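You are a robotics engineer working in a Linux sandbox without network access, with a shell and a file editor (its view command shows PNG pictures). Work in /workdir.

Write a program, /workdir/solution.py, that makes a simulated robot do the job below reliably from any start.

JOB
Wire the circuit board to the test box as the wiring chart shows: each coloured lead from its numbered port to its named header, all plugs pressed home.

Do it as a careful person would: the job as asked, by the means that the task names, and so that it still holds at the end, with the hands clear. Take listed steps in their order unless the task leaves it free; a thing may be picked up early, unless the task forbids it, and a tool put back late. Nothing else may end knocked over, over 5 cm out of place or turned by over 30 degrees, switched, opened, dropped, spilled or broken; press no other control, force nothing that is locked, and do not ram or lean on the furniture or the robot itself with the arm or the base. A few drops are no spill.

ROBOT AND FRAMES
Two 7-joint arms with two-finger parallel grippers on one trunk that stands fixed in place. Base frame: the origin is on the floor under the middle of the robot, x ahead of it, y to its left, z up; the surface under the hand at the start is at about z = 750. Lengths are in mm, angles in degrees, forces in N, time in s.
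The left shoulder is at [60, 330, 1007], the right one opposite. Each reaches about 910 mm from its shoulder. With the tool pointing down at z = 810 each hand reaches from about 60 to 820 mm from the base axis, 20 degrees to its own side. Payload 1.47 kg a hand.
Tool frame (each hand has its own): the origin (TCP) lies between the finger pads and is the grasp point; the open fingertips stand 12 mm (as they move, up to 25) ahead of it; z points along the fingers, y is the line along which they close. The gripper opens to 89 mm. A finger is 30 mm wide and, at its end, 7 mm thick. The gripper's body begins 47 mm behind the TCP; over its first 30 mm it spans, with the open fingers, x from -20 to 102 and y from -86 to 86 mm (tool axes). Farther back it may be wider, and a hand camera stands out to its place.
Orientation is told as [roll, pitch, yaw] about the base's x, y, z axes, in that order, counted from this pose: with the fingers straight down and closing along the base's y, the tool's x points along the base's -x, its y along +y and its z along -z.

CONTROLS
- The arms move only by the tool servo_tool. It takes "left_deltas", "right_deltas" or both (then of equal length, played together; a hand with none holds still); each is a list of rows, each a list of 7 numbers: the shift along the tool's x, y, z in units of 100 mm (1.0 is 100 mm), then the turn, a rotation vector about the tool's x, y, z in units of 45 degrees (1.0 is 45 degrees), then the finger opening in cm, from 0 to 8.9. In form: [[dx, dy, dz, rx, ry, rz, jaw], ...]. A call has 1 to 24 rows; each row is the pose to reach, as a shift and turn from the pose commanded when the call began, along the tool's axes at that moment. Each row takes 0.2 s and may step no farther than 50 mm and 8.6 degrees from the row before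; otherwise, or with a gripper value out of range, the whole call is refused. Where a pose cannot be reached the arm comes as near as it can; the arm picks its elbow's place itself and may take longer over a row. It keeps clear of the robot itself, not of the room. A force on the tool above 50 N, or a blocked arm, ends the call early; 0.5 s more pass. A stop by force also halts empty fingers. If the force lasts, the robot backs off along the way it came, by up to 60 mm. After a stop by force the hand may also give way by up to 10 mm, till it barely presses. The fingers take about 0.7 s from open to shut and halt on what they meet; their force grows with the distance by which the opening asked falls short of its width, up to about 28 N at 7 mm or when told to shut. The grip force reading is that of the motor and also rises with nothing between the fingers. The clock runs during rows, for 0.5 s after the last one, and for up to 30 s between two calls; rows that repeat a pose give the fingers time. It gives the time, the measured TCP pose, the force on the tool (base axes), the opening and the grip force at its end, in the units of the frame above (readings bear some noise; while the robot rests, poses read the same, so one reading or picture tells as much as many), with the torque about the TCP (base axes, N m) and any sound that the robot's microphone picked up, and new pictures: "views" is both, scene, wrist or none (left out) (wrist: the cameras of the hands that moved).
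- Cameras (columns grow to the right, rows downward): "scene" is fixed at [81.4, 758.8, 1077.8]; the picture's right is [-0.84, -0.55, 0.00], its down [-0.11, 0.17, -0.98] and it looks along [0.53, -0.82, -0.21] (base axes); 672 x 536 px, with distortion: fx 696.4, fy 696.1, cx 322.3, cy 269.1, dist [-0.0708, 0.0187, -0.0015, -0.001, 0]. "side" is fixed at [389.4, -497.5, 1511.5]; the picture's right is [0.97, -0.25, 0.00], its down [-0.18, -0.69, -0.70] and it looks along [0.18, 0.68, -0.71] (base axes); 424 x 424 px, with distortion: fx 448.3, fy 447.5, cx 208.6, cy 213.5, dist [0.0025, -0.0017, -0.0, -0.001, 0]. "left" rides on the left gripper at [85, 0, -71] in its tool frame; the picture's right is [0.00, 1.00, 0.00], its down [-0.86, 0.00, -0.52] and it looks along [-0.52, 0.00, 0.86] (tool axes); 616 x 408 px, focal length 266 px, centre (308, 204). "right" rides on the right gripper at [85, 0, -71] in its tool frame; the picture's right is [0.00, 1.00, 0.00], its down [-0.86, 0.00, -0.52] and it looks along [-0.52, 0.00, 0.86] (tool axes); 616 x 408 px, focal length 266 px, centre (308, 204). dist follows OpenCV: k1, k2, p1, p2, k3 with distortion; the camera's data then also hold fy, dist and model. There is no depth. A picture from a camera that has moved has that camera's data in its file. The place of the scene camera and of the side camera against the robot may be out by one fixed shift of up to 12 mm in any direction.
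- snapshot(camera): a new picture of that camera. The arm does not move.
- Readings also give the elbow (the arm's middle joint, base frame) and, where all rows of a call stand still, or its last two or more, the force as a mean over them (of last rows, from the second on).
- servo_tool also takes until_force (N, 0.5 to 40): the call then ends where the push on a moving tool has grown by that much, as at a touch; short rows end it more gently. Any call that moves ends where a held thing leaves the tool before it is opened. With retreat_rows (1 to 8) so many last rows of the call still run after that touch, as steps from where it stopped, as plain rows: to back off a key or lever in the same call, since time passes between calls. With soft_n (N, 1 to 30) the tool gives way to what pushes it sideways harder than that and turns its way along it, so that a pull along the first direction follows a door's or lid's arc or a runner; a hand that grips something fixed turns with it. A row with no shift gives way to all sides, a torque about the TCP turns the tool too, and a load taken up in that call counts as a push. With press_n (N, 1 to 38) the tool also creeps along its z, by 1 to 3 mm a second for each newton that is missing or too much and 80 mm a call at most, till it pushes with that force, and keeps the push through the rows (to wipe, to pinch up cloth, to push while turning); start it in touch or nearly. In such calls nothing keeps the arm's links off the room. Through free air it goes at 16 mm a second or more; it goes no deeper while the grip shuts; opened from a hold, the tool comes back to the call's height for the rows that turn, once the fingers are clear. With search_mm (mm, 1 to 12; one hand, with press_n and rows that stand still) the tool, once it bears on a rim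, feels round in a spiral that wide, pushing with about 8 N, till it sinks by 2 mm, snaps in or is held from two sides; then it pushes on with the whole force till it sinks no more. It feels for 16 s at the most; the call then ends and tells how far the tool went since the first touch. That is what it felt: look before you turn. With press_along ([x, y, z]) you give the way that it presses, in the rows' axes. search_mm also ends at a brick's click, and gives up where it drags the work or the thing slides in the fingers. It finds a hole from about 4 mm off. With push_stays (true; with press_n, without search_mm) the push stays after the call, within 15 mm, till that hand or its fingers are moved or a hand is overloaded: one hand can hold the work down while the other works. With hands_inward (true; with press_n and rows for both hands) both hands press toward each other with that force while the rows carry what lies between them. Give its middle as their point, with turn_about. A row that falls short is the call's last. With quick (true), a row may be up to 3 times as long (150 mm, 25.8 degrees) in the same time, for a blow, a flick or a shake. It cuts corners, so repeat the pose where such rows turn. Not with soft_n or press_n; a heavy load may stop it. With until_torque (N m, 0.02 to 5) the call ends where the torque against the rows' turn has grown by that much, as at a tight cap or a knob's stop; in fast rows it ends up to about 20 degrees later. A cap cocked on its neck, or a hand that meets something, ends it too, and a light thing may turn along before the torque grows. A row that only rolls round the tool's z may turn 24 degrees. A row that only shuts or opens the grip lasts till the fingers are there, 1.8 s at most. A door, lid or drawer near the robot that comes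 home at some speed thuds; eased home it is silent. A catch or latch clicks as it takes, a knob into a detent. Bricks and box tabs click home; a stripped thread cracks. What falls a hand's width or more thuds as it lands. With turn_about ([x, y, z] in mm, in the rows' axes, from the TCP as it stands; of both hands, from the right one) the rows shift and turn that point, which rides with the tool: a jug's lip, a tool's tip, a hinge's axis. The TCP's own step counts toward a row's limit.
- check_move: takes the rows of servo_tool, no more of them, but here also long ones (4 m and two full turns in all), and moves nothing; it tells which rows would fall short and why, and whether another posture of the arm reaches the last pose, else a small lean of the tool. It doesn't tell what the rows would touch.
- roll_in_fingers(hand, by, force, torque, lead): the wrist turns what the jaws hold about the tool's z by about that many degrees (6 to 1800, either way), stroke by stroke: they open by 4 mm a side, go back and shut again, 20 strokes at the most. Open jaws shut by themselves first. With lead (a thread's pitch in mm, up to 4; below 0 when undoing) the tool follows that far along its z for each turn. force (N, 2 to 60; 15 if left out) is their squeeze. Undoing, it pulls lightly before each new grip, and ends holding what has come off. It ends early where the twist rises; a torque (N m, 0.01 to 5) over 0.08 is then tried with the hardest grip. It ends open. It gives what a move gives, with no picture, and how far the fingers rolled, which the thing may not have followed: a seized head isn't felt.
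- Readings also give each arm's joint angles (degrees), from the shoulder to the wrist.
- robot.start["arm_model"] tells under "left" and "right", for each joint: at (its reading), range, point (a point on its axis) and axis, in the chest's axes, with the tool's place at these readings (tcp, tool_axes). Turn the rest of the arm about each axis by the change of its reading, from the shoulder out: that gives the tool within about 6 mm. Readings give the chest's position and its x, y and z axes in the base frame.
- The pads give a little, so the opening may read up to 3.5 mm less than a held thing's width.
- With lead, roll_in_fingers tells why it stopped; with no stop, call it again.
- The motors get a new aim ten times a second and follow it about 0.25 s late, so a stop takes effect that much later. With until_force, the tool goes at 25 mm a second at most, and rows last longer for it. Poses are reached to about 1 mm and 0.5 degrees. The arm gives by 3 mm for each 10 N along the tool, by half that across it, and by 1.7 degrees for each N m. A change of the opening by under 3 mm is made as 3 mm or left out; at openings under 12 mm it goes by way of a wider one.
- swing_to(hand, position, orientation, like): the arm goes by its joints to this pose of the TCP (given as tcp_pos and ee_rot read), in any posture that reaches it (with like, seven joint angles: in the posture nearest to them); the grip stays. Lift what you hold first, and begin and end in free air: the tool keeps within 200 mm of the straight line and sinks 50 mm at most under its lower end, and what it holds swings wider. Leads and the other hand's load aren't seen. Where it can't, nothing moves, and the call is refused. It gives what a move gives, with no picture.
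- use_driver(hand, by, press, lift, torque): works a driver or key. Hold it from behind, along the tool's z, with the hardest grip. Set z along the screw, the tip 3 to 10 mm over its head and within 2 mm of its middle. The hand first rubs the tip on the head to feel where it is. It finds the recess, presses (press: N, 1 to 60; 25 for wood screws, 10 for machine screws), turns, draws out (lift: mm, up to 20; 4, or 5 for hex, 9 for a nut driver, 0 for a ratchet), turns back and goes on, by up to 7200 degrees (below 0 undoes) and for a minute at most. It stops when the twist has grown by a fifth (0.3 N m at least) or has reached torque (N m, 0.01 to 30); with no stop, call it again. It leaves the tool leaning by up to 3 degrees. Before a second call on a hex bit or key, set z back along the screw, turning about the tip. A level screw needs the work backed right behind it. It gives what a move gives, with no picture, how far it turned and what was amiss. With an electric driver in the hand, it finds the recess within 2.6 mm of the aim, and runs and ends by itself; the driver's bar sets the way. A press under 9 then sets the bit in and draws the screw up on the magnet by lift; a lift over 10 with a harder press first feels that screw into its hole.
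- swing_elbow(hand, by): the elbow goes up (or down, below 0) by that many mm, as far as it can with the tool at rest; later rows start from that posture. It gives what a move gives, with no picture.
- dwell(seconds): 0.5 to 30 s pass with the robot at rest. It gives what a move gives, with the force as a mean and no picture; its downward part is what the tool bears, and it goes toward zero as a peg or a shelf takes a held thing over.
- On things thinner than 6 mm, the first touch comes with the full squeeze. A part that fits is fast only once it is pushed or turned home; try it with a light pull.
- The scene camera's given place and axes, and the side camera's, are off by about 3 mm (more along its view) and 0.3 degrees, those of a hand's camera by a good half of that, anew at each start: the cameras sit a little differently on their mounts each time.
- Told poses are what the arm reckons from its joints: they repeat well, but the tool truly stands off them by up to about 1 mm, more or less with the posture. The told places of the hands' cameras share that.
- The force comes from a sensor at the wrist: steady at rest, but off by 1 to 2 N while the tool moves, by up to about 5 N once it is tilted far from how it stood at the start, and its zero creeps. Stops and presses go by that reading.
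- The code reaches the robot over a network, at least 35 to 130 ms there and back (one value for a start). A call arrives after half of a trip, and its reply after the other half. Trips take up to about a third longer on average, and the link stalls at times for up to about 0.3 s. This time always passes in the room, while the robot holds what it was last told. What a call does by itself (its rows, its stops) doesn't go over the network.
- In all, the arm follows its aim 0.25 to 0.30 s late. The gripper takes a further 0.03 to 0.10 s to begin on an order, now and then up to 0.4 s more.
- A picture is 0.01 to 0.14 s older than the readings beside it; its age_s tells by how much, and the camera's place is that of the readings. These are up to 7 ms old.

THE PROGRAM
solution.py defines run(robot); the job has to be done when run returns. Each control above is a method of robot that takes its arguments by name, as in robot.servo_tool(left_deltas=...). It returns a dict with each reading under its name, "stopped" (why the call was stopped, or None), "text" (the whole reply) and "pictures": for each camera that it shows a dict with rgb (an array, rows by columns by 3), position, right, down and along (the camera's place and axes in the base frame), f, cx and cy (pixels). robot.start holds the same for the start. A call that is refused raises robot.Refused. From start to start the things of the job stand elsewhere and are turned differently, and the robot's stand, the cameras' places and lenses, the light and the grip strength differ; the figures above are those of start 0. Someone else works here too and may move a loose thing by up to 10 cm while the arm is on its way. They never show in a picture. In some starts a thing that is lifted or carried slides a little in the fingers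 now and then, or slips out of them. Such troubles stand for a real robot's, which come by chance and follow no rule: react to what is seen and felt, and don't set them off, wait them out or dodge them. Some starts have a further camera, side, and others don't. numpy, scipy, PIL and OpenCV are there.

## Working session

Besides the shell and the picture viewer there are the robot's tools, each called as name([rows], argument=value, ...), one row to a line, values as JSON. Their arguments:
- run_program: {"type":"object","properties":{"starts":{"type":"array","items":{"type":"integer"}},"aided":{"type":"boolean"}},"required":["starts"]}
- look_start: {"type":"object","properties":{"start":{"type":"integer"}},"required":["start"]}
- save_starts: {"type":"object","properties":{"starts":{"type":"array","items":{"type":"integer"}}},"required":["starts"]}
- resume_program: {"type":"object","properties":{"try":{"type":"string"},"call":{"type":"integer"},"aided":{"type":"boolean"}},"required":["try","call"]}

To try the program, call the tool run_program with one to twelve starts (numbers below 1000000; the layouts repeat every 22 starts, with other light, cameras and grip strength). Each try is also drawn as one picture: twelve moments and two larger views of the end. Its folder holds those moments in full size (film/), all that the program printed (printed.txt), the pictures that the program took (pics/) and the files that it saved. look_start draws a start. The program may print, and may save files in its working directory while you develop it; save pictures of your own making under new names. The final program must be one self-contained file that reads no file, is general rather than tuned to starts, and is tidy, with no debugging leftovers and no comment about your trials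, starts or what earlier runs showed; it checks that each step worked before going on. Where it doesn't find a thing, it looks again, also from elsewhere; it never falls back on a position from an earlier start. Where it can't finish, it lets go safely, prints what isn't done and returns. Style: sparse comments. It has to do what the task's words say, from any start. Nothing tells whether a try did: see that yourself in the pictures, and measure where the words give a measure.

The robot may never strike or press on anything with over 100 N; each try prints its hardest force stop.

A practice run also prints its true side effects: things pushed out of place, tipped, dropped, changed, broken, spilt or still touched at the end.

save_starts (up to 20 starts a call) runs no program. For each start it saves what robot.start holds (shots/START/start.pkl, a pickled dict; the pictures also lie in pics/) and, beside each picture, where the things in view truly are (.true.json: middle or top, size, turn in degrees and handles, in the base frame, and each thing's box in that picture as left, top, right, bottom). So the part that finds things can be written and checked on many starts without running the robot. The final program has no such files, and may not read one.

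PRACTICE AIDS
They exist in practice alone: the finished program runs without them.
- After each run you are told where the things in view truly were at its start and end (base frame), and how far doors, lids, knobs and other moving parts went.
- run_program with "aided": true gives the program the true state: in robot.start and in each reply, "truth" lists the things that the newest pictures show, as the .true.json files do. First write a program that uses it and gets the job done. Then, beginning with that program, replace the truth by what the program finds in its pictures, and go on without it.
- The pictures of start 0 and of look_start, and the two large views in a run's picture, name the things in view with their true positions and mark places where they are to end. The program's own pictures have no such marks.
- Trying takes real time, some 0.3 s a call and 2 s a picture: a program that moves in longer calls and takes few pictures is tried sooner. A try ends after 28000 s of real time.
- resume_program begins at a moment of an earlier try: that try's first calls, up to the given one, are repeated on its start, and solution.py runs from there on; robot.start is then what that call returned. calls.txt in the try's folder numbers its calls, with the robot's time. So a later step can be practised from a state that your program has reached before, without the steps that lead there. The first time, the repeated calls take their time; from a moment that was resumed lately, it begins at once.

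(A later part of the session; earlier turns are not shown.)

```bash
cd /workdir; cat src/e_scene.py
```

```text
def carve(views, low, high, cell=2.0):
    """Points of this region that the views agree on, with their colours and scores."""
    xs, ys, zs = (np.arange(a, b, cell) for a, b in zip(low, high))
    codes = np.zeros(256, np.uint32)
    codes[:HIDDEN] = 16 ** np.arange(HIDDEN, dtype=np.uint32)
    layers = []
    for view in views:
        classify(view)
        labels = view.labels.copy()
        rim = grow(labels < NOTHING, 1) & ((labels == NOTHING) | (labels == UNSURE))
        labels[rim] = UNSURE
        rise = np.clip(view.pos[2] + view.depth * pixel_rays(view)[..., 2], 0, 255)
        labels[(view.ground == GROUNDS.index('chart')) & (rise > 30) & (labels < NOTHING)] = UNSURE
        layers.append(np.dstack([labels, rise.astype(np.uint8)]))
    found = []
    for z in zs:
        tally = np.zeros((len(xs), len(ys)), np.uint32)
        for view, layer in zip(views, layers):
            if view.pos[2] < z + 30:
                continue
            K = np.array([[view.f, 0, view.centre[0]], [0, view.f, view.centre[1]], [0, 0, 1]])
            H = K @ view.axes.T @ np.stack([EY * cell, EX * cell, [xs[0], ys[0], z] - view.pos], 1)
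            seen = cv2.warpPerspective(layer, H, (len(ys), len(xs)), borderValue=(HIDDEN, 0),
                                       flags=cv2.INTER_NEAREST | cv2.WARP_INVERSE_MAP)
            tally += codes[seen[..., 0]] * (seen[..., 1] <= z + 1)
        i, j = np.nonzero(tally & 0xEEEEEE)
        votes = (tally[i, j, None] >> (4 * np.arange(8, dtype=np.uint32))) & 15
        colour, yes = votes[:, :6].argmax(1), votes[:, :6].max(1).astype(float)
        rest = votes.sum(1) - yes - votes[:, NOTHING]
        score = yes - 1.6 * votes[:, NOTHING] - 0.35 * rest
        ok = score >= np.where(colour == WHITE, 2.2, 1.6)
        cells = np.column_stack([xs[i], ys[j], np.full(len(i), z), colour, score])[ok]
        found.append(cells[z > GROUND.at(cells, 0) - 0.5])
    found = np.concatenate(found)
    points, colours, scores = found[:, :3], found[:, 3].astype(int), found[:, 4]
    foremost = np.zeros(len(points))
    for view in views:
        u, v = np.clip(view.project(points).round().astype(int), 0, np.array(view.labels.shape[::-1]) - 1).T
        own = view.labels[v, u] == colours
        best = np.zeros(view.labels.shape, np.float32)
        np.maximum.at(best, (v[own], u[own]), scores[own])
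        foremost += own & (scores >= 0.66 * cv2.dilate(best, np.ones((3, 3)))[v, u])
    keep = foremost >= 2
    return points[keep], colours[keep], scores[keep]


def bench_heights():
    x, y = np.arange(-400, 500)[:, None], np.arange(-600, 600)
    height = np.where(np.abs(y) < 260, np.clip((x - CHART_FOOT) / CHART_LEAN, 0, 300), 0).astype(np.float32)
    height[x[:, 0] < TABLE_EDGE - 6] = -200
    height[:, np.abs(y) > 405] = 110
    for box in PART_BOXES:
        inside = (x >= box[0, 0]) & (x <= box[1, 0]) & (y >= box[0, 1]) & (y <= box[1, 1])
        height[inside] = np.maximum(height[inside], box[1, 2])
    return height


class Terrain:
    """Heights of the bench and of some plugs round a place, widened by several margins."""
    BENCH, CORNER = bench_heights(), np.array([-400, -600])
    MARGINS = (0, 1, 2, 4, 8)

    def __init__(self, plugs=(), middle=(50, 0), reach=600):
        first = np.maximum(np.round(middle[:2]).astype(int) - reach - self.CORNER, 0)
        self.low = first + self.CORNER
        self.heights = [self.BENCH[first[0]:first[0] + 2 * reach, first[1]:first[1] + 2 * reach].copy()]
        for plug in plugs:
            if np.abs(plug.pos[:2] - middle[:2]).max() < reach - 25:
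                points = plug.solid()
                np.maximum.at(self.heights[0], self.cells(points), points[:, 2])
        self.heights += [cv2.dilate(self.heights[0], cv2.getStructuringElement(cv2.MORPH_ELLIPSE, (2 * m + 1,) * 2))
                         for m in self.MARGINS[1:]]

    def cells(self, points):
        index = np.clip((points[..., :2] - self.low + 0.5).astype(int), 0, np.array(self.heights[0].shape) - 1)
        return index[..., 0], index[..., 1]

    def at(self, points, level):
        return self.heights[level][self.cells(points)]

    def room(self, points, levels):
        """Per set of points (last but one axis): its least height over the terrain, for some of the margins."""
        cells = self.cells(points)
        return np.stack([(points[..., 2] - self.heights[level][cells]).min(-1) for level in levels], -1)


GROUND = Terrain()


def lattice(box, pitch):
    spans = [np.linspace(a, b, max(2, math.ceil((b - a) / pitch) + 1)) for a, b in zip(*box)]
    return np.stack(np.meshgrid(*spans, indexing='ij'), -1).reshape(-1, 3)


def body_half(colour):
    return np.array([THICK / 2, WIDTH[colour] / 2, BODY])


def plug_boxes(colour):
    half = body_half(colour)
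    nose = [[-3, 3 - half[1], BODY], [3, half[1] - 3, BODY + NOSE]]
    return np.array([[-half, half], nose, [[-2.5, -2.5, -BODY - RELIEF], [2.5, 2.5, -BODY]]])


def skin(box, pitch):
    points = lattice(box, pitch)
    return points[box_distance(points, box[None])[:, 0] > -1e-6]


@functools.cache
def plug_skin(colour):
    return np.concatenate([skin(box, 0.7) for box in plug_boxes(colour)])


@dataclass(eq=False)
class Plug:
    colour: int
    pos: np.ndarray
    axes: np.ndarray
    fit: float = 0.0
    gain: float = 0.0
    doubt: float = 0.0
    socket: Socket = None

    @property
    def pose(self):
        return self.pos, self.axes

    def solid(self):
        return plug_skin(self.colour) @ self.axes.T + self.pos

    def distance(self, points):
        return box_distance((points - self.pos) @ self.axes, plug_boxes(self.colour)).min(-1)

    def along(self, distance):
        return self.pos + self.axes[:, 2] * distance


def box_edges(box, count):
    middle, half = box.mean(0), (box[1] - box[0]) / 2
    rows = []
    for axis, s1, s2 in itertools.product(range(3), (1, -1), (1, -1)):
        along, n1, n2 = np.roll(np.eye(3), -axis, 0) * [[1], [s1], [s2]]
        rows += [[middle + half * (along * t + n1 + n2), along, n1, n2]
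                 for t in np.linspace(-1, 1, 2 * count + 1)[1::2]]
    return np.float32(rows).transpose(1, 0, 2)


def box_faces(box, count):
    """Points on a box's faces, their normals and the area that each stands for."""
    middle, half = box.mean(0), (box[1] - box[0]) / 2
    spots = np.linspace(-1, 1, 2 * count + 1)[1::2]
    points, normals, areas = [], [], []
    for axis, side, a, b in itertools.product(range(3), (1, -1), spots, spots):
        normal, e1, e2 = np.roll(np.eye(3), -axis, 0)
        points.append(middle + half * (normal * side + e1 * a + e2 * b))
        normals.append(normal * side)
        areas.append(4 * (half @ e1) * (half @ e2) / count ** 2)
    return np.array(points), np.array(normals), np.array(areas)


def crosses(box, start, end):
    """Whether the segments from start to end pass through the box."""
    slabs = (box[0] - start) / (end - start + 1e-9), (box[1] - start) / (end - start + 1e-9)
    near, far = np.minimum(*slabs).max(-1), np.maximum(*slabs).min(-1)
    return (near < far) & (far > 0.02) & (near < 1)


def sinking(points):
    """How deep each point lies in the table or fixture, and the way out."""
    offset = points[..., None, :] - SOLIDS.mean(1)
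    gap = np.abs(offset) - (SOLIDS[:, 1] - SOLIDS[:, 0]) / 2
    part = gap.max(-1).argmin(-1)[..., None, None]
    gap, offset = (np.take_along_axis(a, part, -2)[..., 0, :] for a in (gap, offset))
    return np.maximum(-gap.max(-1), 0), np.eye(3)[gap.argmax(-1)] * np.sign(offset)


class Patches:
    """What several views show round one place, resampled to one scale and stacked for batched lookups."""

    def __init__(self, views, colour, middle, scale=1.4, layers=lying_layers):
        self.size = size = int(76 * scale)
        self.boxes = plug_boxes(colour)
        self.hull = np.concatenate([corners(self.boxes[0]), corners(self.boxes[1])[1::2]])
        regions, pictures, matrices, cameras, weights = [], [], [], [], []
        for view in views:
            depth, uv = view.depth_of(middle), view.project(middle)
            if depth < 40 or (uv < -10).any() or (uv > np.array(view.rgb.shape[1::-1]) + 10).any():
                continue
            classify(view)
            zoom = scale * depth / view.f
            M = np.diag([zoom, zoom, 1.0])
            M[:2, 2] = size / 2 - zoom * uv
            patch = np.dstack([cv2.warpAffine(layer.astype(np.float32), M[:2], (size, size))
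                               for layer in layers(view, colour)])
            patch[[0, -1]] = patch[:, [0, -1]] = 0
            K = np.array([[view.f, 0, view.centre[0]], [0, view.f, view.centre[1]], [0, 0, 1]])
            regions.append(patch[..., :4])
            pictures.append(patch[..., 4:])
            matrices.append(M @ K @ view.axes.T)
            cameras.append(view.pos)
            weights.append(min(2.5, 300 / depth))
        self.count = len(cameras)
        if self.count:
            self.regions, self.pictures = np.concatenate(regions), np.concatenate(pictures)
            self.pictures[..., :3] = np.sqrt(self.pictures[..., :3] + 10)
            self.soft = self.regions.copy()
            self.soft[..., 0] = cv2.GaussianBlur(self.regions[..., 0], (0, 0), scale * 0.9)
            self.matrices, self.cameras = np.float32(matrices), np.float32(cameras)
            self.weights = np.array(weights)[:, None, None]

    def pixels(self, points):
        """Stacked pixel and depth for points whose first axis runs over the views."""
        rays = points.reshape(len(points), -1, 3).astype(np.float32) - self.cameras[:, None]
        local = rays @ self.matrices.transpose(0, 2, 1)
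        uv = np.clip(local[..., :2] / local[..., 2:], 0, self.size - 1)
        uv[..., 1] += np.arange(self.count)[:, None] * self.size
        shape = (self.count, *points.shape[1:-1])
        return uv.reshape(*shape, 2), local[..., 2].reshape(shape)

    def look(self, points, pos, axes, image):
        """Evidence, brightness, visibility and bareness at plug points, for each view and pose."""
        uv, depth = self.pixels((points @ axes.transpose(0, 2, 1) + pos[:, None])[None])
        values = sample(image, uv)
        values[..., 2] = values[..., 2] > depth - 4
        return values * values[..., 2:3]

    def eyes(self, pos, axes):
        return np.einsum('vhi,hij->vhj', self.cameras[:, None] - pos, axes)[:, :, None].astype(np.float32)

    def edges(self, edges, eye):
        """Per edge point: on how many visible faces it lies, its outward normal across the ray, its length seen."""
        points, along, n1, n2 = edges
        faces = (((eye - points) * n1).sum(-1) > 0).astype(int) + (((eye - points) * n2).sum(-1) > 0)
        normal = np.cross(unit(eye - points), along)
        length = norm(normal)
        normal *= (np.where((normal * (n1 + n2)).sum(-1) < 0, -1, 1) / (length + 1e-6))[..., None]
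        return faces, normal, length

    def shift(self, pos, axes, points, normal, weight, push, hold):
        """One least-squares step of each pose; hold(pos, axes) gives further rows, weights and pushes."""
        J = np.concatenate([normal, np.cross(points, normal) / 12], -1)
        seen = [np.moveaxis(a, 0, 1).reshape(len(pos), -1, *a.shape[3:]) for a in (J, weight * self.weights, push)]
        J, weight, push = (np.concatenate(pair, 1) for pair in zip(seen, hold(pos, axes)))
        Jt = (J * weight[..., None]).transpose(0, 2, 1)
        step = np.linalg.solve(Jt @ J + 0.4 * np.eye(6), Jt @ push[..., None])[..., 0]
        return pos + np.einsum('hij,hj->hi', axes, step[:, :3]), axes @ spin(step[:, 3:] / 12)

    def resting(self, pos, axes):
        depth, out = sinking(self.hull @ axes.transpose(0, 2, 1) + pos[:, None])
        out = out @ axes
        return np.concatenate([out, np.cross(self.hull, out) / 12], -1), (depth > 0) * 6.0, np.minimum(depth, 3)

    def settle(self, pos, axes, strides, nosed=True, hold=None):
        """Move the bodies until their outlines lie on the colour's border."""
        edges = box_edges(self.boxes[0], 2)
        for stride in strides:
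            values, eye = self.look(edges[0], pos, axes, self.soft), self.eyes(pos, axes)
            faces, normal, length = self.edges(edges, eye)
            weight = (faces == 1) * length * values[..., 2]
            if nosed:
                weight *= ~crosses(self.boxes[1] + [[-1], [1]], edges[0], eye)
            pos, axes = self.shift(pos, axes, edges[0], normal, weight, values[..., 0] * stride,
                                   hold or self.resting)
        return pos, axes

    def polish(self, pos, axes, reaches, hold=None):
        """Move the plugs onto the nearest sharp edges; also gives how strong these are."""
        body, nose = box_edges(self.boxes[0], 3), box_edges(self.boxes[1], 2)
        nose = nose[:, nose[0, :, 2] > BODY + 0.1]
        edges = np.concatenate([body, nose], 1)
        points, is_nose = edges[0], np.arange(edges.shape[1]) >= body.shape[1]
        for reach in reaches:
            eye = self.eyes(pos, axes)
            faces, normal, length = self.edges(edges, eye)
            covered = np.where(is_nose, crosses(self.boxes[0], points, eye) | (faces == 2),
                               crosses(self.boxes[1], points, eye) | crosses(self.boxes[2], points, eye))
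            steps = np.arange(-reach - 0.8, reach + 0.81, 0.4, dtype=np.float32)
            line = points[:, None] + normal[..., None, :] * steps[:, None]
            line = line.reshape(self.count, len(pos), -1, 3) @ axes.transpose(0, 2, 1) + pos[:, None]
            values = sample(self.pictures, self.pixels(line)[0]).reshape(*faces.shape, len(steps), 4)
            slope = norm(values[..., 4:, :3] - values[..., :-4, :3])
            near = slope * np.exp(-0.5 * (steps[2:-2] / reach) ** 2)
            sharp = (near / (near.max(-1, keepdims=True) + 1e-6)) ** 6 + 1e-9
            offset = (sharp * slope ** 2 * steps[2:-2]).sum(-1) / ((sharp * slope ** 2).sum(-1) + 1e-9)
            weight = (faces > 0) * ~covered * length * (values[..., 3].min(-1) > 0.5)
            weight *= self.look(points, pos, axes, self.regions)[..., 2]
            strength = np.minimum(slope[..., slope.shape[-1] // 2] / 2.5, 1)
            trust = np.minimum(near.max(-1) / 2, 1) ** 2 / (1 + (offset / (0.6 * reach)) ** 2)
            pos, axes = self.shift(pos, axes, points, normal, weight * trust, offset * 1.3, hold or self.resting)
        return pos, axes, ((strength - 0.3) * weight * self.weights).sum((0, 2))

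    def rate(self, pos, axes):
        """Per pose: the area of matching colour that it explains, and the share of its body that matches."""
        eye = self.eyes(pos, axes)
        parts = []
        for k, count in enumerate((5, 2, 2)):
            points, normals, areas = box_faces(self.boxes[k], count)
            area = np.maximum((unit(eye - points) * normals).sum(-1), 0) * areas * self.weights
            parts.append((area * ~crosses(self.boxes[0 if k else 1], points, eye),
                          self.look(points, pos, axes, self.regions)))
        (body, on_body), (nose, on_nose), (relief, on_relief) = parts
        explained = (body * on_body[..., 0]).sum((0, 2))
        dark = np.clip((0.8 - on_nose[..., 1]) * 5, -1, 1) * on_nose[..., 3] - np.maximum(on_nose[..., 0], 0)
        gain = explained + (nose * dark).sum((0, 2)) * 0.7 + (relief * (on_relief[..., 0] + 0.3)).sum((0, 2))
        tail = -UP * (BODY + RELIEF + np.array([[1.5], [4]]))
        gain += (self.look(tail, pos, axes, self.regions)[..., 0] * self.weights).sum((0, 2)) * 6
        sunk = sinking(self.hull @ axes.transpose(0, 2, 1) + pos[:, None])[0].max(1)
        gain -= np.maximum(sunk - 1, 0) * 12 * self.weights.sum()
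        return gain, explained / ((body * np.abs(on_body[..., 0])).sum((0, 2)) + 150)


SOLIDS = np.concatenate([[[[TABLE_EDGE, -500, -50], [500, 500, 0]]],
                         [[[*box[0, :2], -50], box[1]] for box in PART_BOXES[:4]]])
FLIPS = spin(np.array([[0, 0, 0], [np.pi, 0, 0], [np.pi / 2, 0, 0], [-np.pi / 2, 0, 0]]))
STARTS = np.array([turn(UP, yaw) @ turn(EY, tilt) @ turn(UP, roll)
                   for tilt, yaws, rolls in ((90, range(0, 180, 30), (0, 90)), (50, range(0, 360, 60), (0, 90)),
                                             (0, range(0, 180, 45), (0,)))
                   for yaw in yaws for roll in rolls])


def unlike(axes, other, degrees):
    return ((between(axes[:, :, 2], other[:, 2]) > degrees)
            | (np.abs(axes[:, :, 1] @ other[:, 1]) < math.cos(math.radians(degrees))))


def best_few(pos, axes, gain, count):
    chosen, gain = [], gain.copy()
    while len(chosen) < count and gain.max() > -np.inf:
        k = gain.argmax()
        chosen.append(k)
        gain[~unlike(axes, axes[k], 12) & (norm(pos - pos[k]) < 3)] = -np.inf
    return pos[chosen], axes[chosen]


def fit_plug(views, colour, seed, known=None):
    """The plug pose near seed that explains the views best; doubt tells how near an unlike pose comes."""
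    patches = Patches(views, colour, seed)
    if patches.count < 2:
        return None
    pos, axes = patches.settle(np.tile(seed, (len(STARTS), 1)), STARTS, (4, 4, 4, 3, 3), nosed=False)
    pos, axes = np.repeat(pos, 2, 0), (axes[:, None] @ FLIPS[:2]).reshape(-1, 3, 3)
    pos, axes = best_few(pos, axes, patches.rate(pos, axes)[0], 6)
    variants = np.concatenate([FLIPS, FLIPS[:2] @ turn(UP, 90)])
    pos, axes = np.repeat(pos, len(variants), 0), (axes[:, None] @ variants).reshape(-1, 3, 3)
    pos, axes = patches.settle(pos, axes, (3, 3, 3, 2, 2, 2, 1.5))
    pos, axes = best_few(pos, axes, patches.rate(pos, axes)[0], 7)
    if known:
        pos, axes = np.concatenate([pos, [known.pos]]), np.concatenate([axes, [known.axes]])
    pos, axes, sharpness = patches.polish(pos, axes, (2.4, 2, 1.6, 1.2, 1.2, 0.8))
    gain, fit = patches.rate(pos, axes)
    gain += 5 * sharpness
    k = gain.argmax()
    rival = max(gain[unlike(axes, axes[k], 30)], default=0)
    return Plug(colour, pos[k], axes[k], fit[k], gain[k] / patches.weights.sum(), rival / max(gain[k], 1))


def fit_held(views, colour, expected, tool, snug):
    """The pose of a plug in the fingers, near the expected one; snug tells that it lies flat between the pads."""
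    patches = Patches(views, colour, expected[0], 2.0, functools.partial(held_layers, views[0].hand))
    if not patches.count:
        return Plug(colour, *expected)
    closing = tool[1][:, 1]
    normal = np.round(closing @ expected[1] * 0.71)
    firm = 12.0 if snug else 0.3

    def hold(pos, axes):
        y, none = closing @ axes, np.zeros((len(pos), 3))
        J = np.concatenate([np.c_[y, none][:, None], np.tile(np.eye(6)[[3, 4, 5, 0, 1, 2, 3, 4, 5]], (len(pos), 1, 1))], 1)
        push = np.c_[(tool[0] - pos) @ closing, np.cross(normal, y) * 12, np.einsum('hi,hij->hj', expected[0] - pos, axes),
                     rotvec(axes.transpose(0, 2, 1) @ expected[1]) * 12]
        return J, np.tile(np.r_[firm / 3, firm * (1 - np.abs(normal)), [0.12] * 6], (len(pos), 1)), push

    tries = np.array(list(itertools.product((0, -7, 7), (0, -7, 7), (0, -0.5, 0.5))))
    pos, axes = expected[0] + tries[:, :2] @ tool[1][:, ::2].T, spin(closing * tries[:, 2:]) @ expected[1]
    pos, axes = patches.settle(pos, axes, (3, 3, 3, 2, 2, 1.5), hold=hold)
    pos, axes = best_few(pos, axes, patches.rate(pos, axes)[0], 5)
    pos, axes = np.concatenate([pos, [expected[0]]]), np.concatenate([axes, [expected[1]]])
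    pos, axes, sharpness = patches.polish(pos, axes, (2.4, 2, 1.6, 1.2, 1.2, 0.8), hold)
    gain, fit = patches.rate(pos, axes)
    gain = (gain + 8 * sharpness) / patches.weights.sum()
    k = (gain - 3 * norm(pos - expected[0]) - 0.6 * between(axes[:, :, 2], expected[1][:, 2])).argmax()
    return Plug(colour, pos[k], axes[k], fit[k], gain[k])


def lumps(points, count):
    """Middles of the thickest spots in a cloud of 2 mm cells."""
    if len(points) < 60:
        return []
    tree = cKDTree(points)
    probes = points[::max(1, len(points) // 2500)]
    bulk = tree.query_ball_point(probes, 7.5, return_length=True).astype(float)
    seeds = []
    while len(seeds) < count and bulk.max() > 75:
        seed = probes[bulk.argmax()]
        for _ in range(2):
            seed = points[tree.query_ball_point(seed, 11)].mean(0)
        seeds.append(seed)
        bulk[(norm(probes - seed) < 16) | (np.arange(len(bulk)) == bulk.argmax())] = 0
    return seeds


def seated_plug(socket, side=1):
    return Plug(socket.colour, socket.mouth + UP * BODY, frame(socket.wide * side, -UP), socket=socket)


def is_seated(plug, socket):
    offset = plug.pos - seated_plug(socket).pos
    return (norm(offset[:2]) < 5 and abs(offset[2]) < 3.6 and between(plug.axes[:, 2], -UP) < 19
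            and abs(plug.axes[:, 1] @ socket.wide) > 0.93)


def as_seated(seen, socket):
    """The plug in its socket; its doubt tells how far it seems to lean or stand proud."""
    plug = seated_plug(socket)
    offset = seen.pos - plug.pos
    plug.doubt = offset[2] + norm(offset[:2]) + between(seen.axes[:, 2], -UP) / 8 if seen.fit > 0.45 else 2.2
    return plug


def fit_seated(views, socket):
    """The pose of the plug in this socket, upright or leaning on the rim."""
    plug = seated_plug(socket)
    patches = Patches(views, socket.colour, plug.pos)
    if patches.count < 2:
        return plug
    leans = np.array([0 * EX, EX, -EX, EY, -EY]) * 0.19
    axes = plug.axes @ spin(leans)
    pos = socket.mouth - axes[:, :, 2] * BODY + UP * norm(leans)[:, None] * 7
    pos, axes, sharpness = patches.polish(pos, axes, (2, 1.6, 1.2, 1.2))
    gain, fit = patches.rate(pos, axes)
    k = ((gain + 5 * sharpness) / patches.weights.sum() - 2 * between(axes[:, :, 2], -UP)).argmax()
    return Plug(socket.colour, pos[k], axes[k], fit[k])


def find_plugs(views, colour, points, seated, pressed):
    """Both plugs of a lead, as far as they show; seated lists the sockets that should hold one, pressed those that did."""
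    plugs = []
    for socket in seated:
        seen = fit_seated(views, socket)
        log('   seated?', socket.name, seen.pos - seated_plug(socket).pos, between(seen.axes[:, 2], -UP), seen.fit)  # dev
        if seen.fit > -0.2 and (seen.fit < 0.3 or is_seated(seen, socket)):
            plugs.append(as_seated(seen, socket))
    loose = []
    for plug in plugs:
        points = points[plug.distance(points) > 4]
    for seed in lumps(points, 4 - len(plugs)) if len(plugs) < 2 else ():
        if any(plug.distance(seed) < 3 for plug in loose):
            continue
        plug = fit_plug(views, colour, seed)
        if plug and plug.fit > 0.35 and plug.gain > 90:
            loose.append(plug)
    for plug in sorted(loose, key=lambda p: -p.gain * p.fit):
        if len(plugs) < 2 and all(norm(plug.pos - other.pos) > 11 for other in plugs):
            plugs.append(next((as_seated(plug, s) for s in pressed if s.colour == colour and is_seated(plug, s)), plug))
    return plugs


def unexplained(points, plugs, views):
    """Which points show their colour also where no plug's body lies on the line of sight."""
    keep = np.ones(len(points), bool)
    for plug in plugs:
        near = np.nonzero(norm(points - plug.pos) < 50)[0]
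        local, body = (points[near] - plug.pos) @ plug.axes, plug_boxes(plug.colour)[0] + [[-1.5], [1.5]]
        votes = np.zeros(len(near))
        for view in views:
            eye = (view.pos - plug.pos) @ plug.axes
            shows = sample((view.labels == plug.colour).astype(np.uint8), view.project(points[near]))
            votes += shows * ~crosses(body, eye, eye + (local - eye) * 2)
        keep[near] &= (votes >= 2) & (box_distance(local, body[None])[:, 0] > 1.5)
    return keep


def centre_line(points, scores):
    """A cord's cloud thinned to points some 3 mm apart on its middle, without stray bits."""
    if len(points) < 10:
        return np.zeros((0, 3))
    tree = cKDTree(points)
    line = points[np.unique(np.floor(points / 3.5), axis=0, return_index=True)[1]]
    for _ in range(2):
        distance, index = tree.query(line, min(48, len(points)))
        weight = np.exp(-0.5 * (distance / 3) ** 2) * scores[index] ** 2 + 1e-9
        line = (points[index] * weight[..., None]).sum(1) / weight.sum(1, keepdims=True)
    tree, free = cKDTree(line), np.ones(len(line), bool)
    for k in np.argsort(-weight.sum(1)):
        if free[k]:
            free[tree.query_ball_point(line[k], 2.6)] = False
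            free[k] = True
    line = line[free]
    line = line[np.argsort(norm(line))[:500]]
    groups = csgraph.connected_components(links(line, 9))[1]
    return line[np.bincount(groups)[groups] >= 5]


def links(points, reach):
    i, j = cKDTree(points).query_pairs(reach, output_type='ndarray').T
    return csr_matrix((norm(points[i] - points[j]) + 1e-3, (i, j)), shape=(len(points),) * 2)


class Scene:
    """The plugs and cords that a set of views shows."""

    def __init__(self, views, seated, pressed):
        self.views = views
        points, colours, scores = carve(views, (-180, -370, 1), (260, 380, 200))
        self.plugs = [plug for c in range(6) for plug in
                      find_plugs(views, c, points[colours == c], [s for s in seated if s.colour == c], pressed)]
        self.cords = []
        for c in range(6):
            keep = colours == c
            keep[keep] = unexplained(points[keep], self.lead(c), views)
            self.cords.append(centre_line(points[keep], scores[keep]))

    def lead(self, colour):
        return [plug for plug in self.plugs if plug.colour == colour]

    def cords_near(self, place, reach):
        points = np.concatenate(self.cords)
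        colours = np.repeat(np.arange(6), [len(cord) for cord in self.cords])
        near = norm(points - place) < reach
        return points[near], colours[near]

    def top(self, start, end, without=None):
        """The height of the cords along a way."""
        points = np.concatenate([[[*end[:2], 60]]] + [cord for c, cord in enumerate(self.cords) if c != without])
        near = cKDTree(np.linspace(start[:2], end[:2], 12)).query(points[:, :2])[0] < 60
        return points[near, 2].max()

    def terrain(self, place, without=None):
        return Terrain([plug for plug in self.plugs if plug is not without], place, 200)
```

```bash
cd /workdir; sed -n 1,330p src/f_plan.py
```

```text
TIP, PAD = 24.9, 15.0
HALF_TURN = np.diag([-1.0, -1.0, 1.0])
CORD_LENGTH, CORD_REACH = 340.0, 275.0
PAD_OUTLINE = np.array([[x, 0, z] for x in np.arange(-PAD, PAD + 1, 2) for z in (TIP, TIP - 60)]
                       + [[x, 0, TIP - back] for x in (-PAD, PAD) for back in np.arange(2, 60, 2)])


class Grips:
    """Poses of the shut tool in a plug's frame, with the pad area on the body and the length left free at each end."""

    def __init__(self, colour, pos, axes):
        self.colour, self.pos, self.axes = colour, np.reshape(pos, (-1, 3)), np.reshape(axes, (-1, 3, 3))
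        wide = np.abs(self.axes[:, 1, 1]) > 0.707
        self.width = np.where(wide, WIDTH[colour], THICK)
        side, half = np.where(wide[:, None], EX, EY), np.where(wide, THICK, WIDTH[colour])[:, None] / 2
        self.area, self.rear, self.front = np.concatenate(
            [self.contact(*(a[k:k + 300] for a in (self.pos, self.axes, side, half))) for k in range(0, len(self), 300)], 1)

    @staticmethod
    def contact(pos, axes, side, half):
        u, v = (a.ravel() for a in np.meshgrid(np.linspace(-1, 1, 13)[1::2], np.linspace(-1, 1, 23)[1::2]))
        local = (side[:, None] * (half * u)[..., None] + UP * BODY * v[:, None] - pos[:, None]) @ axes
        covered = ramp((PAD - np.abs(local[..., 0])) / 2 + 0.5) * ramp((TIP - local[..., 2]) / 2 + 0.5)
        outline = carried(PAD_OUTLINE, (pos, axes))
        near = np.abs((outline * side[:, None]).sum(-1)) < half + 8
        return (covered.mean(1) * 4 * half[:, 0] * BODY, np.where(near, outline[..., 2], 99).min(1) + BODY,
                BODY - np.where(near, outline[..., 2], -99).max(1))

    @property
    def pose(self):
        return self.pos, self.axes

    def __len__(self):
        return len(self.pos)

    def __getitem__(self, index):
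        part = copy.copy(self)
        index = np.atleast_1d(index)
        for name in ('pos', 'axes', 'width', 'area', 'rear', 'front'):
            setattr(part, name, getattr(self, name)[index])
        return part

    def both_ways(self):
        """Each grip twice, the second time with the camera on the other side."""
        part = self[np.repeat(np.arange(len(self)), 2)]
        part.axes[1::2] = part.axes[1::2] @ HALF_TURN
        return part

    def single(self):
        return self.pos[0], self.axes[0]

    def angle(self):
        return between(self.axes[:, :, 2], UP)


@functools.cache
def grip_table(colour, axis):
    """All useful grips that close along this axis of a plug, and the number of each one's direction."""
    y = np.eye(3)[axis]
    direction, shift, depth = (a.ravel() for a in np.meshgrid(np.arange(36), np.arange(-24, 25, 2),
                                                              np.arange(-6, 12.1, 1.5)))
    axes = spin(y * np.radians(direction * 10)[:, None]) @ frame(y, UP)
    pos = axes[:, :, 0] * shift[:, None] + axes[:, :, 2] * (depth - TIP)[:, None]
    grips = Grips(colour, pos, axes)
    return grips[grips.area >= 45], direction[grips.area >= 45]


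@functools.cache
def finger_cloud(width, opening):
    """The space that the fingertips sweep while they close."""
    ys = np.linspace(width / 2 + 1, opening / 2 + 7, 4)
    end = [[x, y, TIP] for x in np.linspace(-PAD, PAD, 7) for y in ys]
    sides = [[x, y, TIP - back] for x, y in itertools.product((-PAD, 0, PAD), ys[[0, -1]]) for back in (5, 10, 17, 26, 36)]
    backing = [[x, ys[-1] + 6, TIP - back] for x in (-8, 8) for back in (10, 20, 32)]
    points = np.array(end + sides + backing)
    return np.concatenate([points, points * [1, -1, 1]])


@functools.cache
def hand_cloud(opening):
    points = np.concatenate([skin(box, 16) for box in gripper_boxes(opening)[4:]])
    return points[points[:, 2] > -200]


def finger_cost(terrain, pose, width, opening):
    room = terrain.room(carried(finger_cloud(width, opening), pose), (1, 2, 3))
    return np.where(room[:, 0] < 0.9, np.inf, (room[:, 1:] < 0.9) @ [1.0, 0.5] + ramp(1.8 - room[:, 0]) * 0.4)


def cords_within(cords, pose, opening):
    """How many cord points the hand behind the pads would have to push aside."""
    boxes = gripper_boxes(opening)[4:]
    boxes = np.array([[boxes[:4, 0].min(0), boxes[:4, 1].max(0)], *boxes[4:8]]) + [[-4], [4]]
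    local = carried(cords[::2], inverse(pose))[..., None, :]
    return ((local > boxes[:, 0]) & (local < boxes[:, 1])).all(-1).any(-1).sum(-1) * 2


def hand_cost(terrain, cords, pose, opening):
    room = terrain.room(carried(hand_cloud(opening), pose), (4,))[:, 0]
    return np.where(room < 5, np.inf, ramp((20 - room) / 15) + np.sqrt(cords_within(cords, pose, opening)) * 0.15)


def tangle_cost(cords, foreign, plug, pose, width, opening):
    """The cost of cords under the fingers, between pad and plug, or caught between the fingers."""
    local = carried(cords, inverse(pose))
    x, y, z = np.abs(local[..., 0]), np.abs(local[..., 1]), local[..., 2]
    swept = ramp((PAD + 2.8 - x) / 2) * ramp((TIP + 2.6 - z) / 2.5) * (z > -45)
    under = ramp((y - opening / 2 + 2.2) / 1.5) * ramp((opening / 2 + 9.5 - y) / 2)
    beside = ramp((y - width / 2 + 1.5) / 1.5) * ramp((opening / 2 + 0.5 - y) / 1.5)
    touching = ramp((12 - plug.distance(cords)) / 5)
    topples = ~foreign * ramp((TIP + 4 - z) / 10) * ramp(plug.axes[2, 2] ** 2 * 2 - 0.6)
    cost = swept * (under * (0.15 + 0.25 * touching + 0.7 * topples) + beside * (0.1 + 0.9 * touching)
                    + (y < width / 2) * foreign * 0.25)
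    return (cost * foreign).sum(-1) + 2 * np.sqrt(1 + (cost * ~foreign).sum(-1)) - 2


def least_of_each(cost, groups):
    order = np.argsort(cost)
    order = order[np.isfinite(cost[order])]
    return order[np.unique(groups[order], return_index=True)[1]]


def trace(cord, start):
    """Per cord point: how far along from start it lies, how much of that is unseen, and its direction (or zero)."""
    points = np.concatenate([[start], cord])
    gaps = norm(points[:, None] - points)
    before = csgraph.dijkstra(gaps ** 2, indices=0, return_predecessors=True)[1]
    steps = np.zeros_like(gaps)
    steps[before[1:], np.arange(1, len(points))] = gaps[before[1:], np.arange(1, len(points))]
    along = csgraph.dijkstra(steps, indices=0)[1:] * 0.92
    unseen = csgraph.dijkstra(np.maximum(steps - 12, steps / 1000), indices=0)[1:]
    tangents = np.zeros_like(cord)
    for k, near in enumerate(gaps[1:, 1:] < 10):
        if near.sum() >= 4:
            centred = cord[near] - cord[near].mean(0)
            spread, axes = np.linalg.eigh(centred.T @ centred)
            if spread[2] > 4 * spread[1]:
                tangents[k] = axes[:, 2] * (1 if centred @ axes[:, 2] @ along[near] > 0 else -1)
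    return along, unseen, tangents


def open_ground():
    """Places on the bench, each with a cost for what rises round it and for nearness to the table's edge."""
    places = lattice([[-75, -315, 0], [150, 315, 0]], 15)[::2]
    around = GROUND.at(places[:, None] + lattice([[-48, -48, 0], [48, 48, 0]], 8)[::2], 3)
    places[:, 2] = GROUND.at(places, 3)
    rough = np.sqrt(np.abs(around - places[:, 2:]).mean(1))
    edge = ramp((-45 - places[:, 0]) / 45) + ramp((places[:, 0] - 110) / 60) + ramp((np.abs(places[:, 1]) - 285) / 50)
    return places, rough * 1.5 + edge


def level_rolls(plug):
    """Per closing axis: no roll, and the roll by which closing fingers would turn a plug that lies on its edge."""
    a, b, c = plug.axes[2]
    rolls = np.degrees(np.arctan([-a / (b + 1e-9), b / (a + 1e-9)]))
    return [(0, 0.0), (1, 0.0)] + [(axis, roll) for axis, roll in enumerate(rolls) if 14 < abs(roll) < 50 and abs(c) < 0.7]


OPEN_GROUND = open_ground()
APPROACHES = [(0, 0)] + [(25, yaw) for yaw in range(0, 360, 60)] + [(45, yaw) for yaw in (135, 180, 225)]


@dataclass
class Seat:
    cost: float
    plug: Plug = None


@dataclass
class Pick:
    cost: float
    hand: str
    plug: Plug
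    grip: Grips
    opening: float
    way: str
    roll: float

    def pose_at(self, pos, axes):
        return chain((pos, axes @ turn(UP, self.roll)), self.grip.single())

    @property
    def pose(self):
        return self.pose_at(*self.plug.pose)


@dataclass
class Tug:
    cost: float
    hand: str
    plug: Plug
    grip: Grips
    pose: tuple


@dataclass
class Firming:
    cost: float
    hand: str
    plug: Plug
    pose: tuple


@dataclass
class Handover:
    cost: float
    grip: Grips
    plug: tuple
    entry: np.ndarray


class Planner:
    """Chooses grips, handovers and sockets for one scene."""
    TAKE_OPENING, CORD_OPENING, FIRM_OPENING = 50, 18, 22

    def __init__(self, rig, scene, setbacks):
        self.rig, self.scene, self.setbacks = rig, scene, setbacks
        self.sites, self.ready, self.lifted = {}, {}, set()

    def free_sockets(self, colour):
        taken = [plug.socket for plug in self.scene.lead(colour)]
        return [socket for socket in (PINS[colour], PORTS[colour]) if socket not in taken]

    def partner(self, plug):
        return next((other for other in self.scene.lead(plug.colour) if other is not plug), None)

    def anchor(self, plug):
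        """Where the plug's cord leads."""
        other = self.partner(plug)
        return other.along(-BODY - RELIEF) if other else np.array([100.0, 0, 40])

    def is_tied(self, plug):
        other = self.partner(plug)
        return bool(other and other.socket)

    def is_spread(self, plug):
        other = self.partner(plug)
        return bool(other and norm(other.pos - LANES[plug.colour]) < 70)

    def wants_spreading(self, plug):
        return not (self.is_tied(plug) or self.is_spread(plug) or plug.colour in self.lifted)

    def spreading(self, hand, plug, hang):
        """Stops that lift a loose lead clear of the others and trail its far end down into its lane; or none."""
        lane, here = LANES[plug.colour] * [1, 1, 0], self.rig.pose(hand)
        if not self.wants_spreading(plug) or SIDE[hand] * lane[1] < 0:
            return []
        inward = unit(PINS[plug.colour].mouth * [1, 1, 0] - lane)
        places = [lane + inward * short + UP * height for short, height in ((35, 395), (35, 300), (160, 165))]
        R = np.array([turn(UP, bearing) @ turn(EY, -lean) @ tool_pose(yaw) for yaw in range(0, 360, 30)
                      for lean, bearing in [(0, 0), *itertools.product((25, 50), (-50, 0, 50))]])
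        cost = (between(R[:, :, 2], -UP) / 50) ** 2 + norm(rotvec(R @ here[1].T)) * 0.4 + 0.6 * (R @ hang) @ inward
        cost += np.max([self.rig.reach_cost(hand, np.tile(p, (len(R), 1)), R) for p in places], 0)
        middle = np.concatenate([[here[0]], self.scene.cords[plug.colour]]).mean(0)
        for share in (0, 0.25, 0.5, 0.75):
            first = np.r_[(middle + (places[0] - middle) * share)[:2], places[0][2]]
            total = cost + self.rig.reach_cost(hand, np.tile(first, (len(R), 1)), R)
            if total.min() < 8:
                return [(p, R[total.argmin()]) for p in (first, *places)]
        return []

    def note_spread(self, plug):
        """Put the lead's far end into its lane in the scene."""
        colour, other = plug.colour, self.partner(plug)
        outward = (LANES[colour] - PINS[colour].mouth) * [1, 1, 0]
        self.scene.plugs = [p for p in self.scene.plugs if p is not other]
        self.scene.plugs.append(Plug(colour, LANES[colour], frame(np.cross(UP, outward), outward)))
        self.scene.cords[colour] = np.linspace(LANES[colour], PINS[colour].mouth + UP * 70, 60)
        self.sites, self.ready = {}, {}

    def site(self, socket, plug):
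        """The terrain and cords round a socket once this plug is lifted, and the cost of what lies on it."""
        if self.sites.get(socket, [None])[0] is not plug:
            terrain = self.scene.terrain(socket.mouth, plug)
            cords, colours = self.scene.cords_near(socket.mouth, 220)
            cords = cords[colours != socket.colour]
            target = seated_plug(socket)
            local = (cords - socket.mouth) @ target.axes
            over = (np.abs(local[:, :2]) < body_half(socket.colour)[:2] + 1.5).all(1) & (local[:, 2] < 2)
            cost = min(5, (over * np.where(local[:, 2] > -14, 1.0, 0.15)).sum() * 0.9)
            if terrain.at(carried(skin(plug_boxes(socket.colour)[0], 3), target.pose), 1).max() > socket.mouth[2] + 1:
                cost = np.inf
            self.sites = {s: site for s, site in self.sites.items() if site[0] is plug}
            self.sites[socket] = plug, terrain, cords, cost + 7 * (socket.is_port and not self.is_tied(plug))
        return self.sites[socket][1:]

    def seat_cost(self, hand, plug, grips, target, hang, least_area=70):
        """Per grip, the cost of bringing the plug to the target; hang is where the cord leaves the hand (tool axes)."""
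        terrain, cords, cost = self.site(target.socket, plug)
        cost = cost + slip_cost(grips.area) + (grips.angle() / 30) ** 2
        cost[(grips.area < least_area) | (grips.angle() > 62)] = np.inf
        p, R = chain(target.pose, grips.pose)
        for width in np.unique(grips.width):
            ok = np.isfinite(cost) & (grips.width == width)
            if ok.any():
                cost[ok] += finger_cost(terrain, (p[ok], R[ok]), width, width + 7)
                cost[ok] += hand_cost(terrain, cords, (p[ok], R[ok]), width + 7)
        ok = np.isfinite(cost)
        if ok.any():
            cost[ok] += np.maximum(*(self.rig.reach_cost(hand, p[ok] + UP * lift, R[ok]) for lift in (0, 70)))
        onward = ((self.anchor(plug) if self.is_tied(plug) else LANES[plug.colour]) - target.pos) * [1, 1, 0]
        taut = 0.4 + self.is_tied(plug) * ramp((norm(onward) - 170) / 60)
        return cost + taut * (1 - (R @ np.broadcast_to(hang, p.shape)[..., None])[..., 0] @ unit(onward))

    def seats(self, hand, plug, grips, hang):
        """The best way to seat the plug from each grip."""
        best = [Seat(np.inf) for _ in range(len(grips))]
        for socket, side in itertools.product(self.free_sockets(plug.colour), (1, -1)):
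            target = seated_plug(socket, side)
            cost = self.seat_cost(hand, plug, grips, target, hang)
            best = [Seat(c, target) if c < seat.cost else seat for c, seat in zip(cost, best)]
        return best

    def hang(self, plug, R):
        """The side on which the cord will leave a hand that takes the plug where it lies."""
        cord = self.scene.cords[plug.colour] - plug.along(-BODY - RELIEF)
        return unit(cord[norm(cord) < 55].sum(0) @ R * [1, 1, 0]) * EX

    def readiness(self, hand, plug):
        """The cost of seating this plug from the best grip that a handover can give."""
        if (hand, plug) not in self.ready:
            axes = spin(EY * np.radians(np.arange(-30, 31, 10))[:, None])
            grips = Grips(plug.colour, -axes[:, :, 2] * TIP, axes)
            self.ready[hand, plug] = min(seat.cost for seat in self.seats(hand, plug, grips, -EX))
        return self.ready[hand, plug]

    def afterwards(self, plug):
        """The cost of seating this plug once it lies in the open."""
        if self.is_tied(plug):
            hand = HANDS[int(LANES[plug.colour, 1] < 0)]
```

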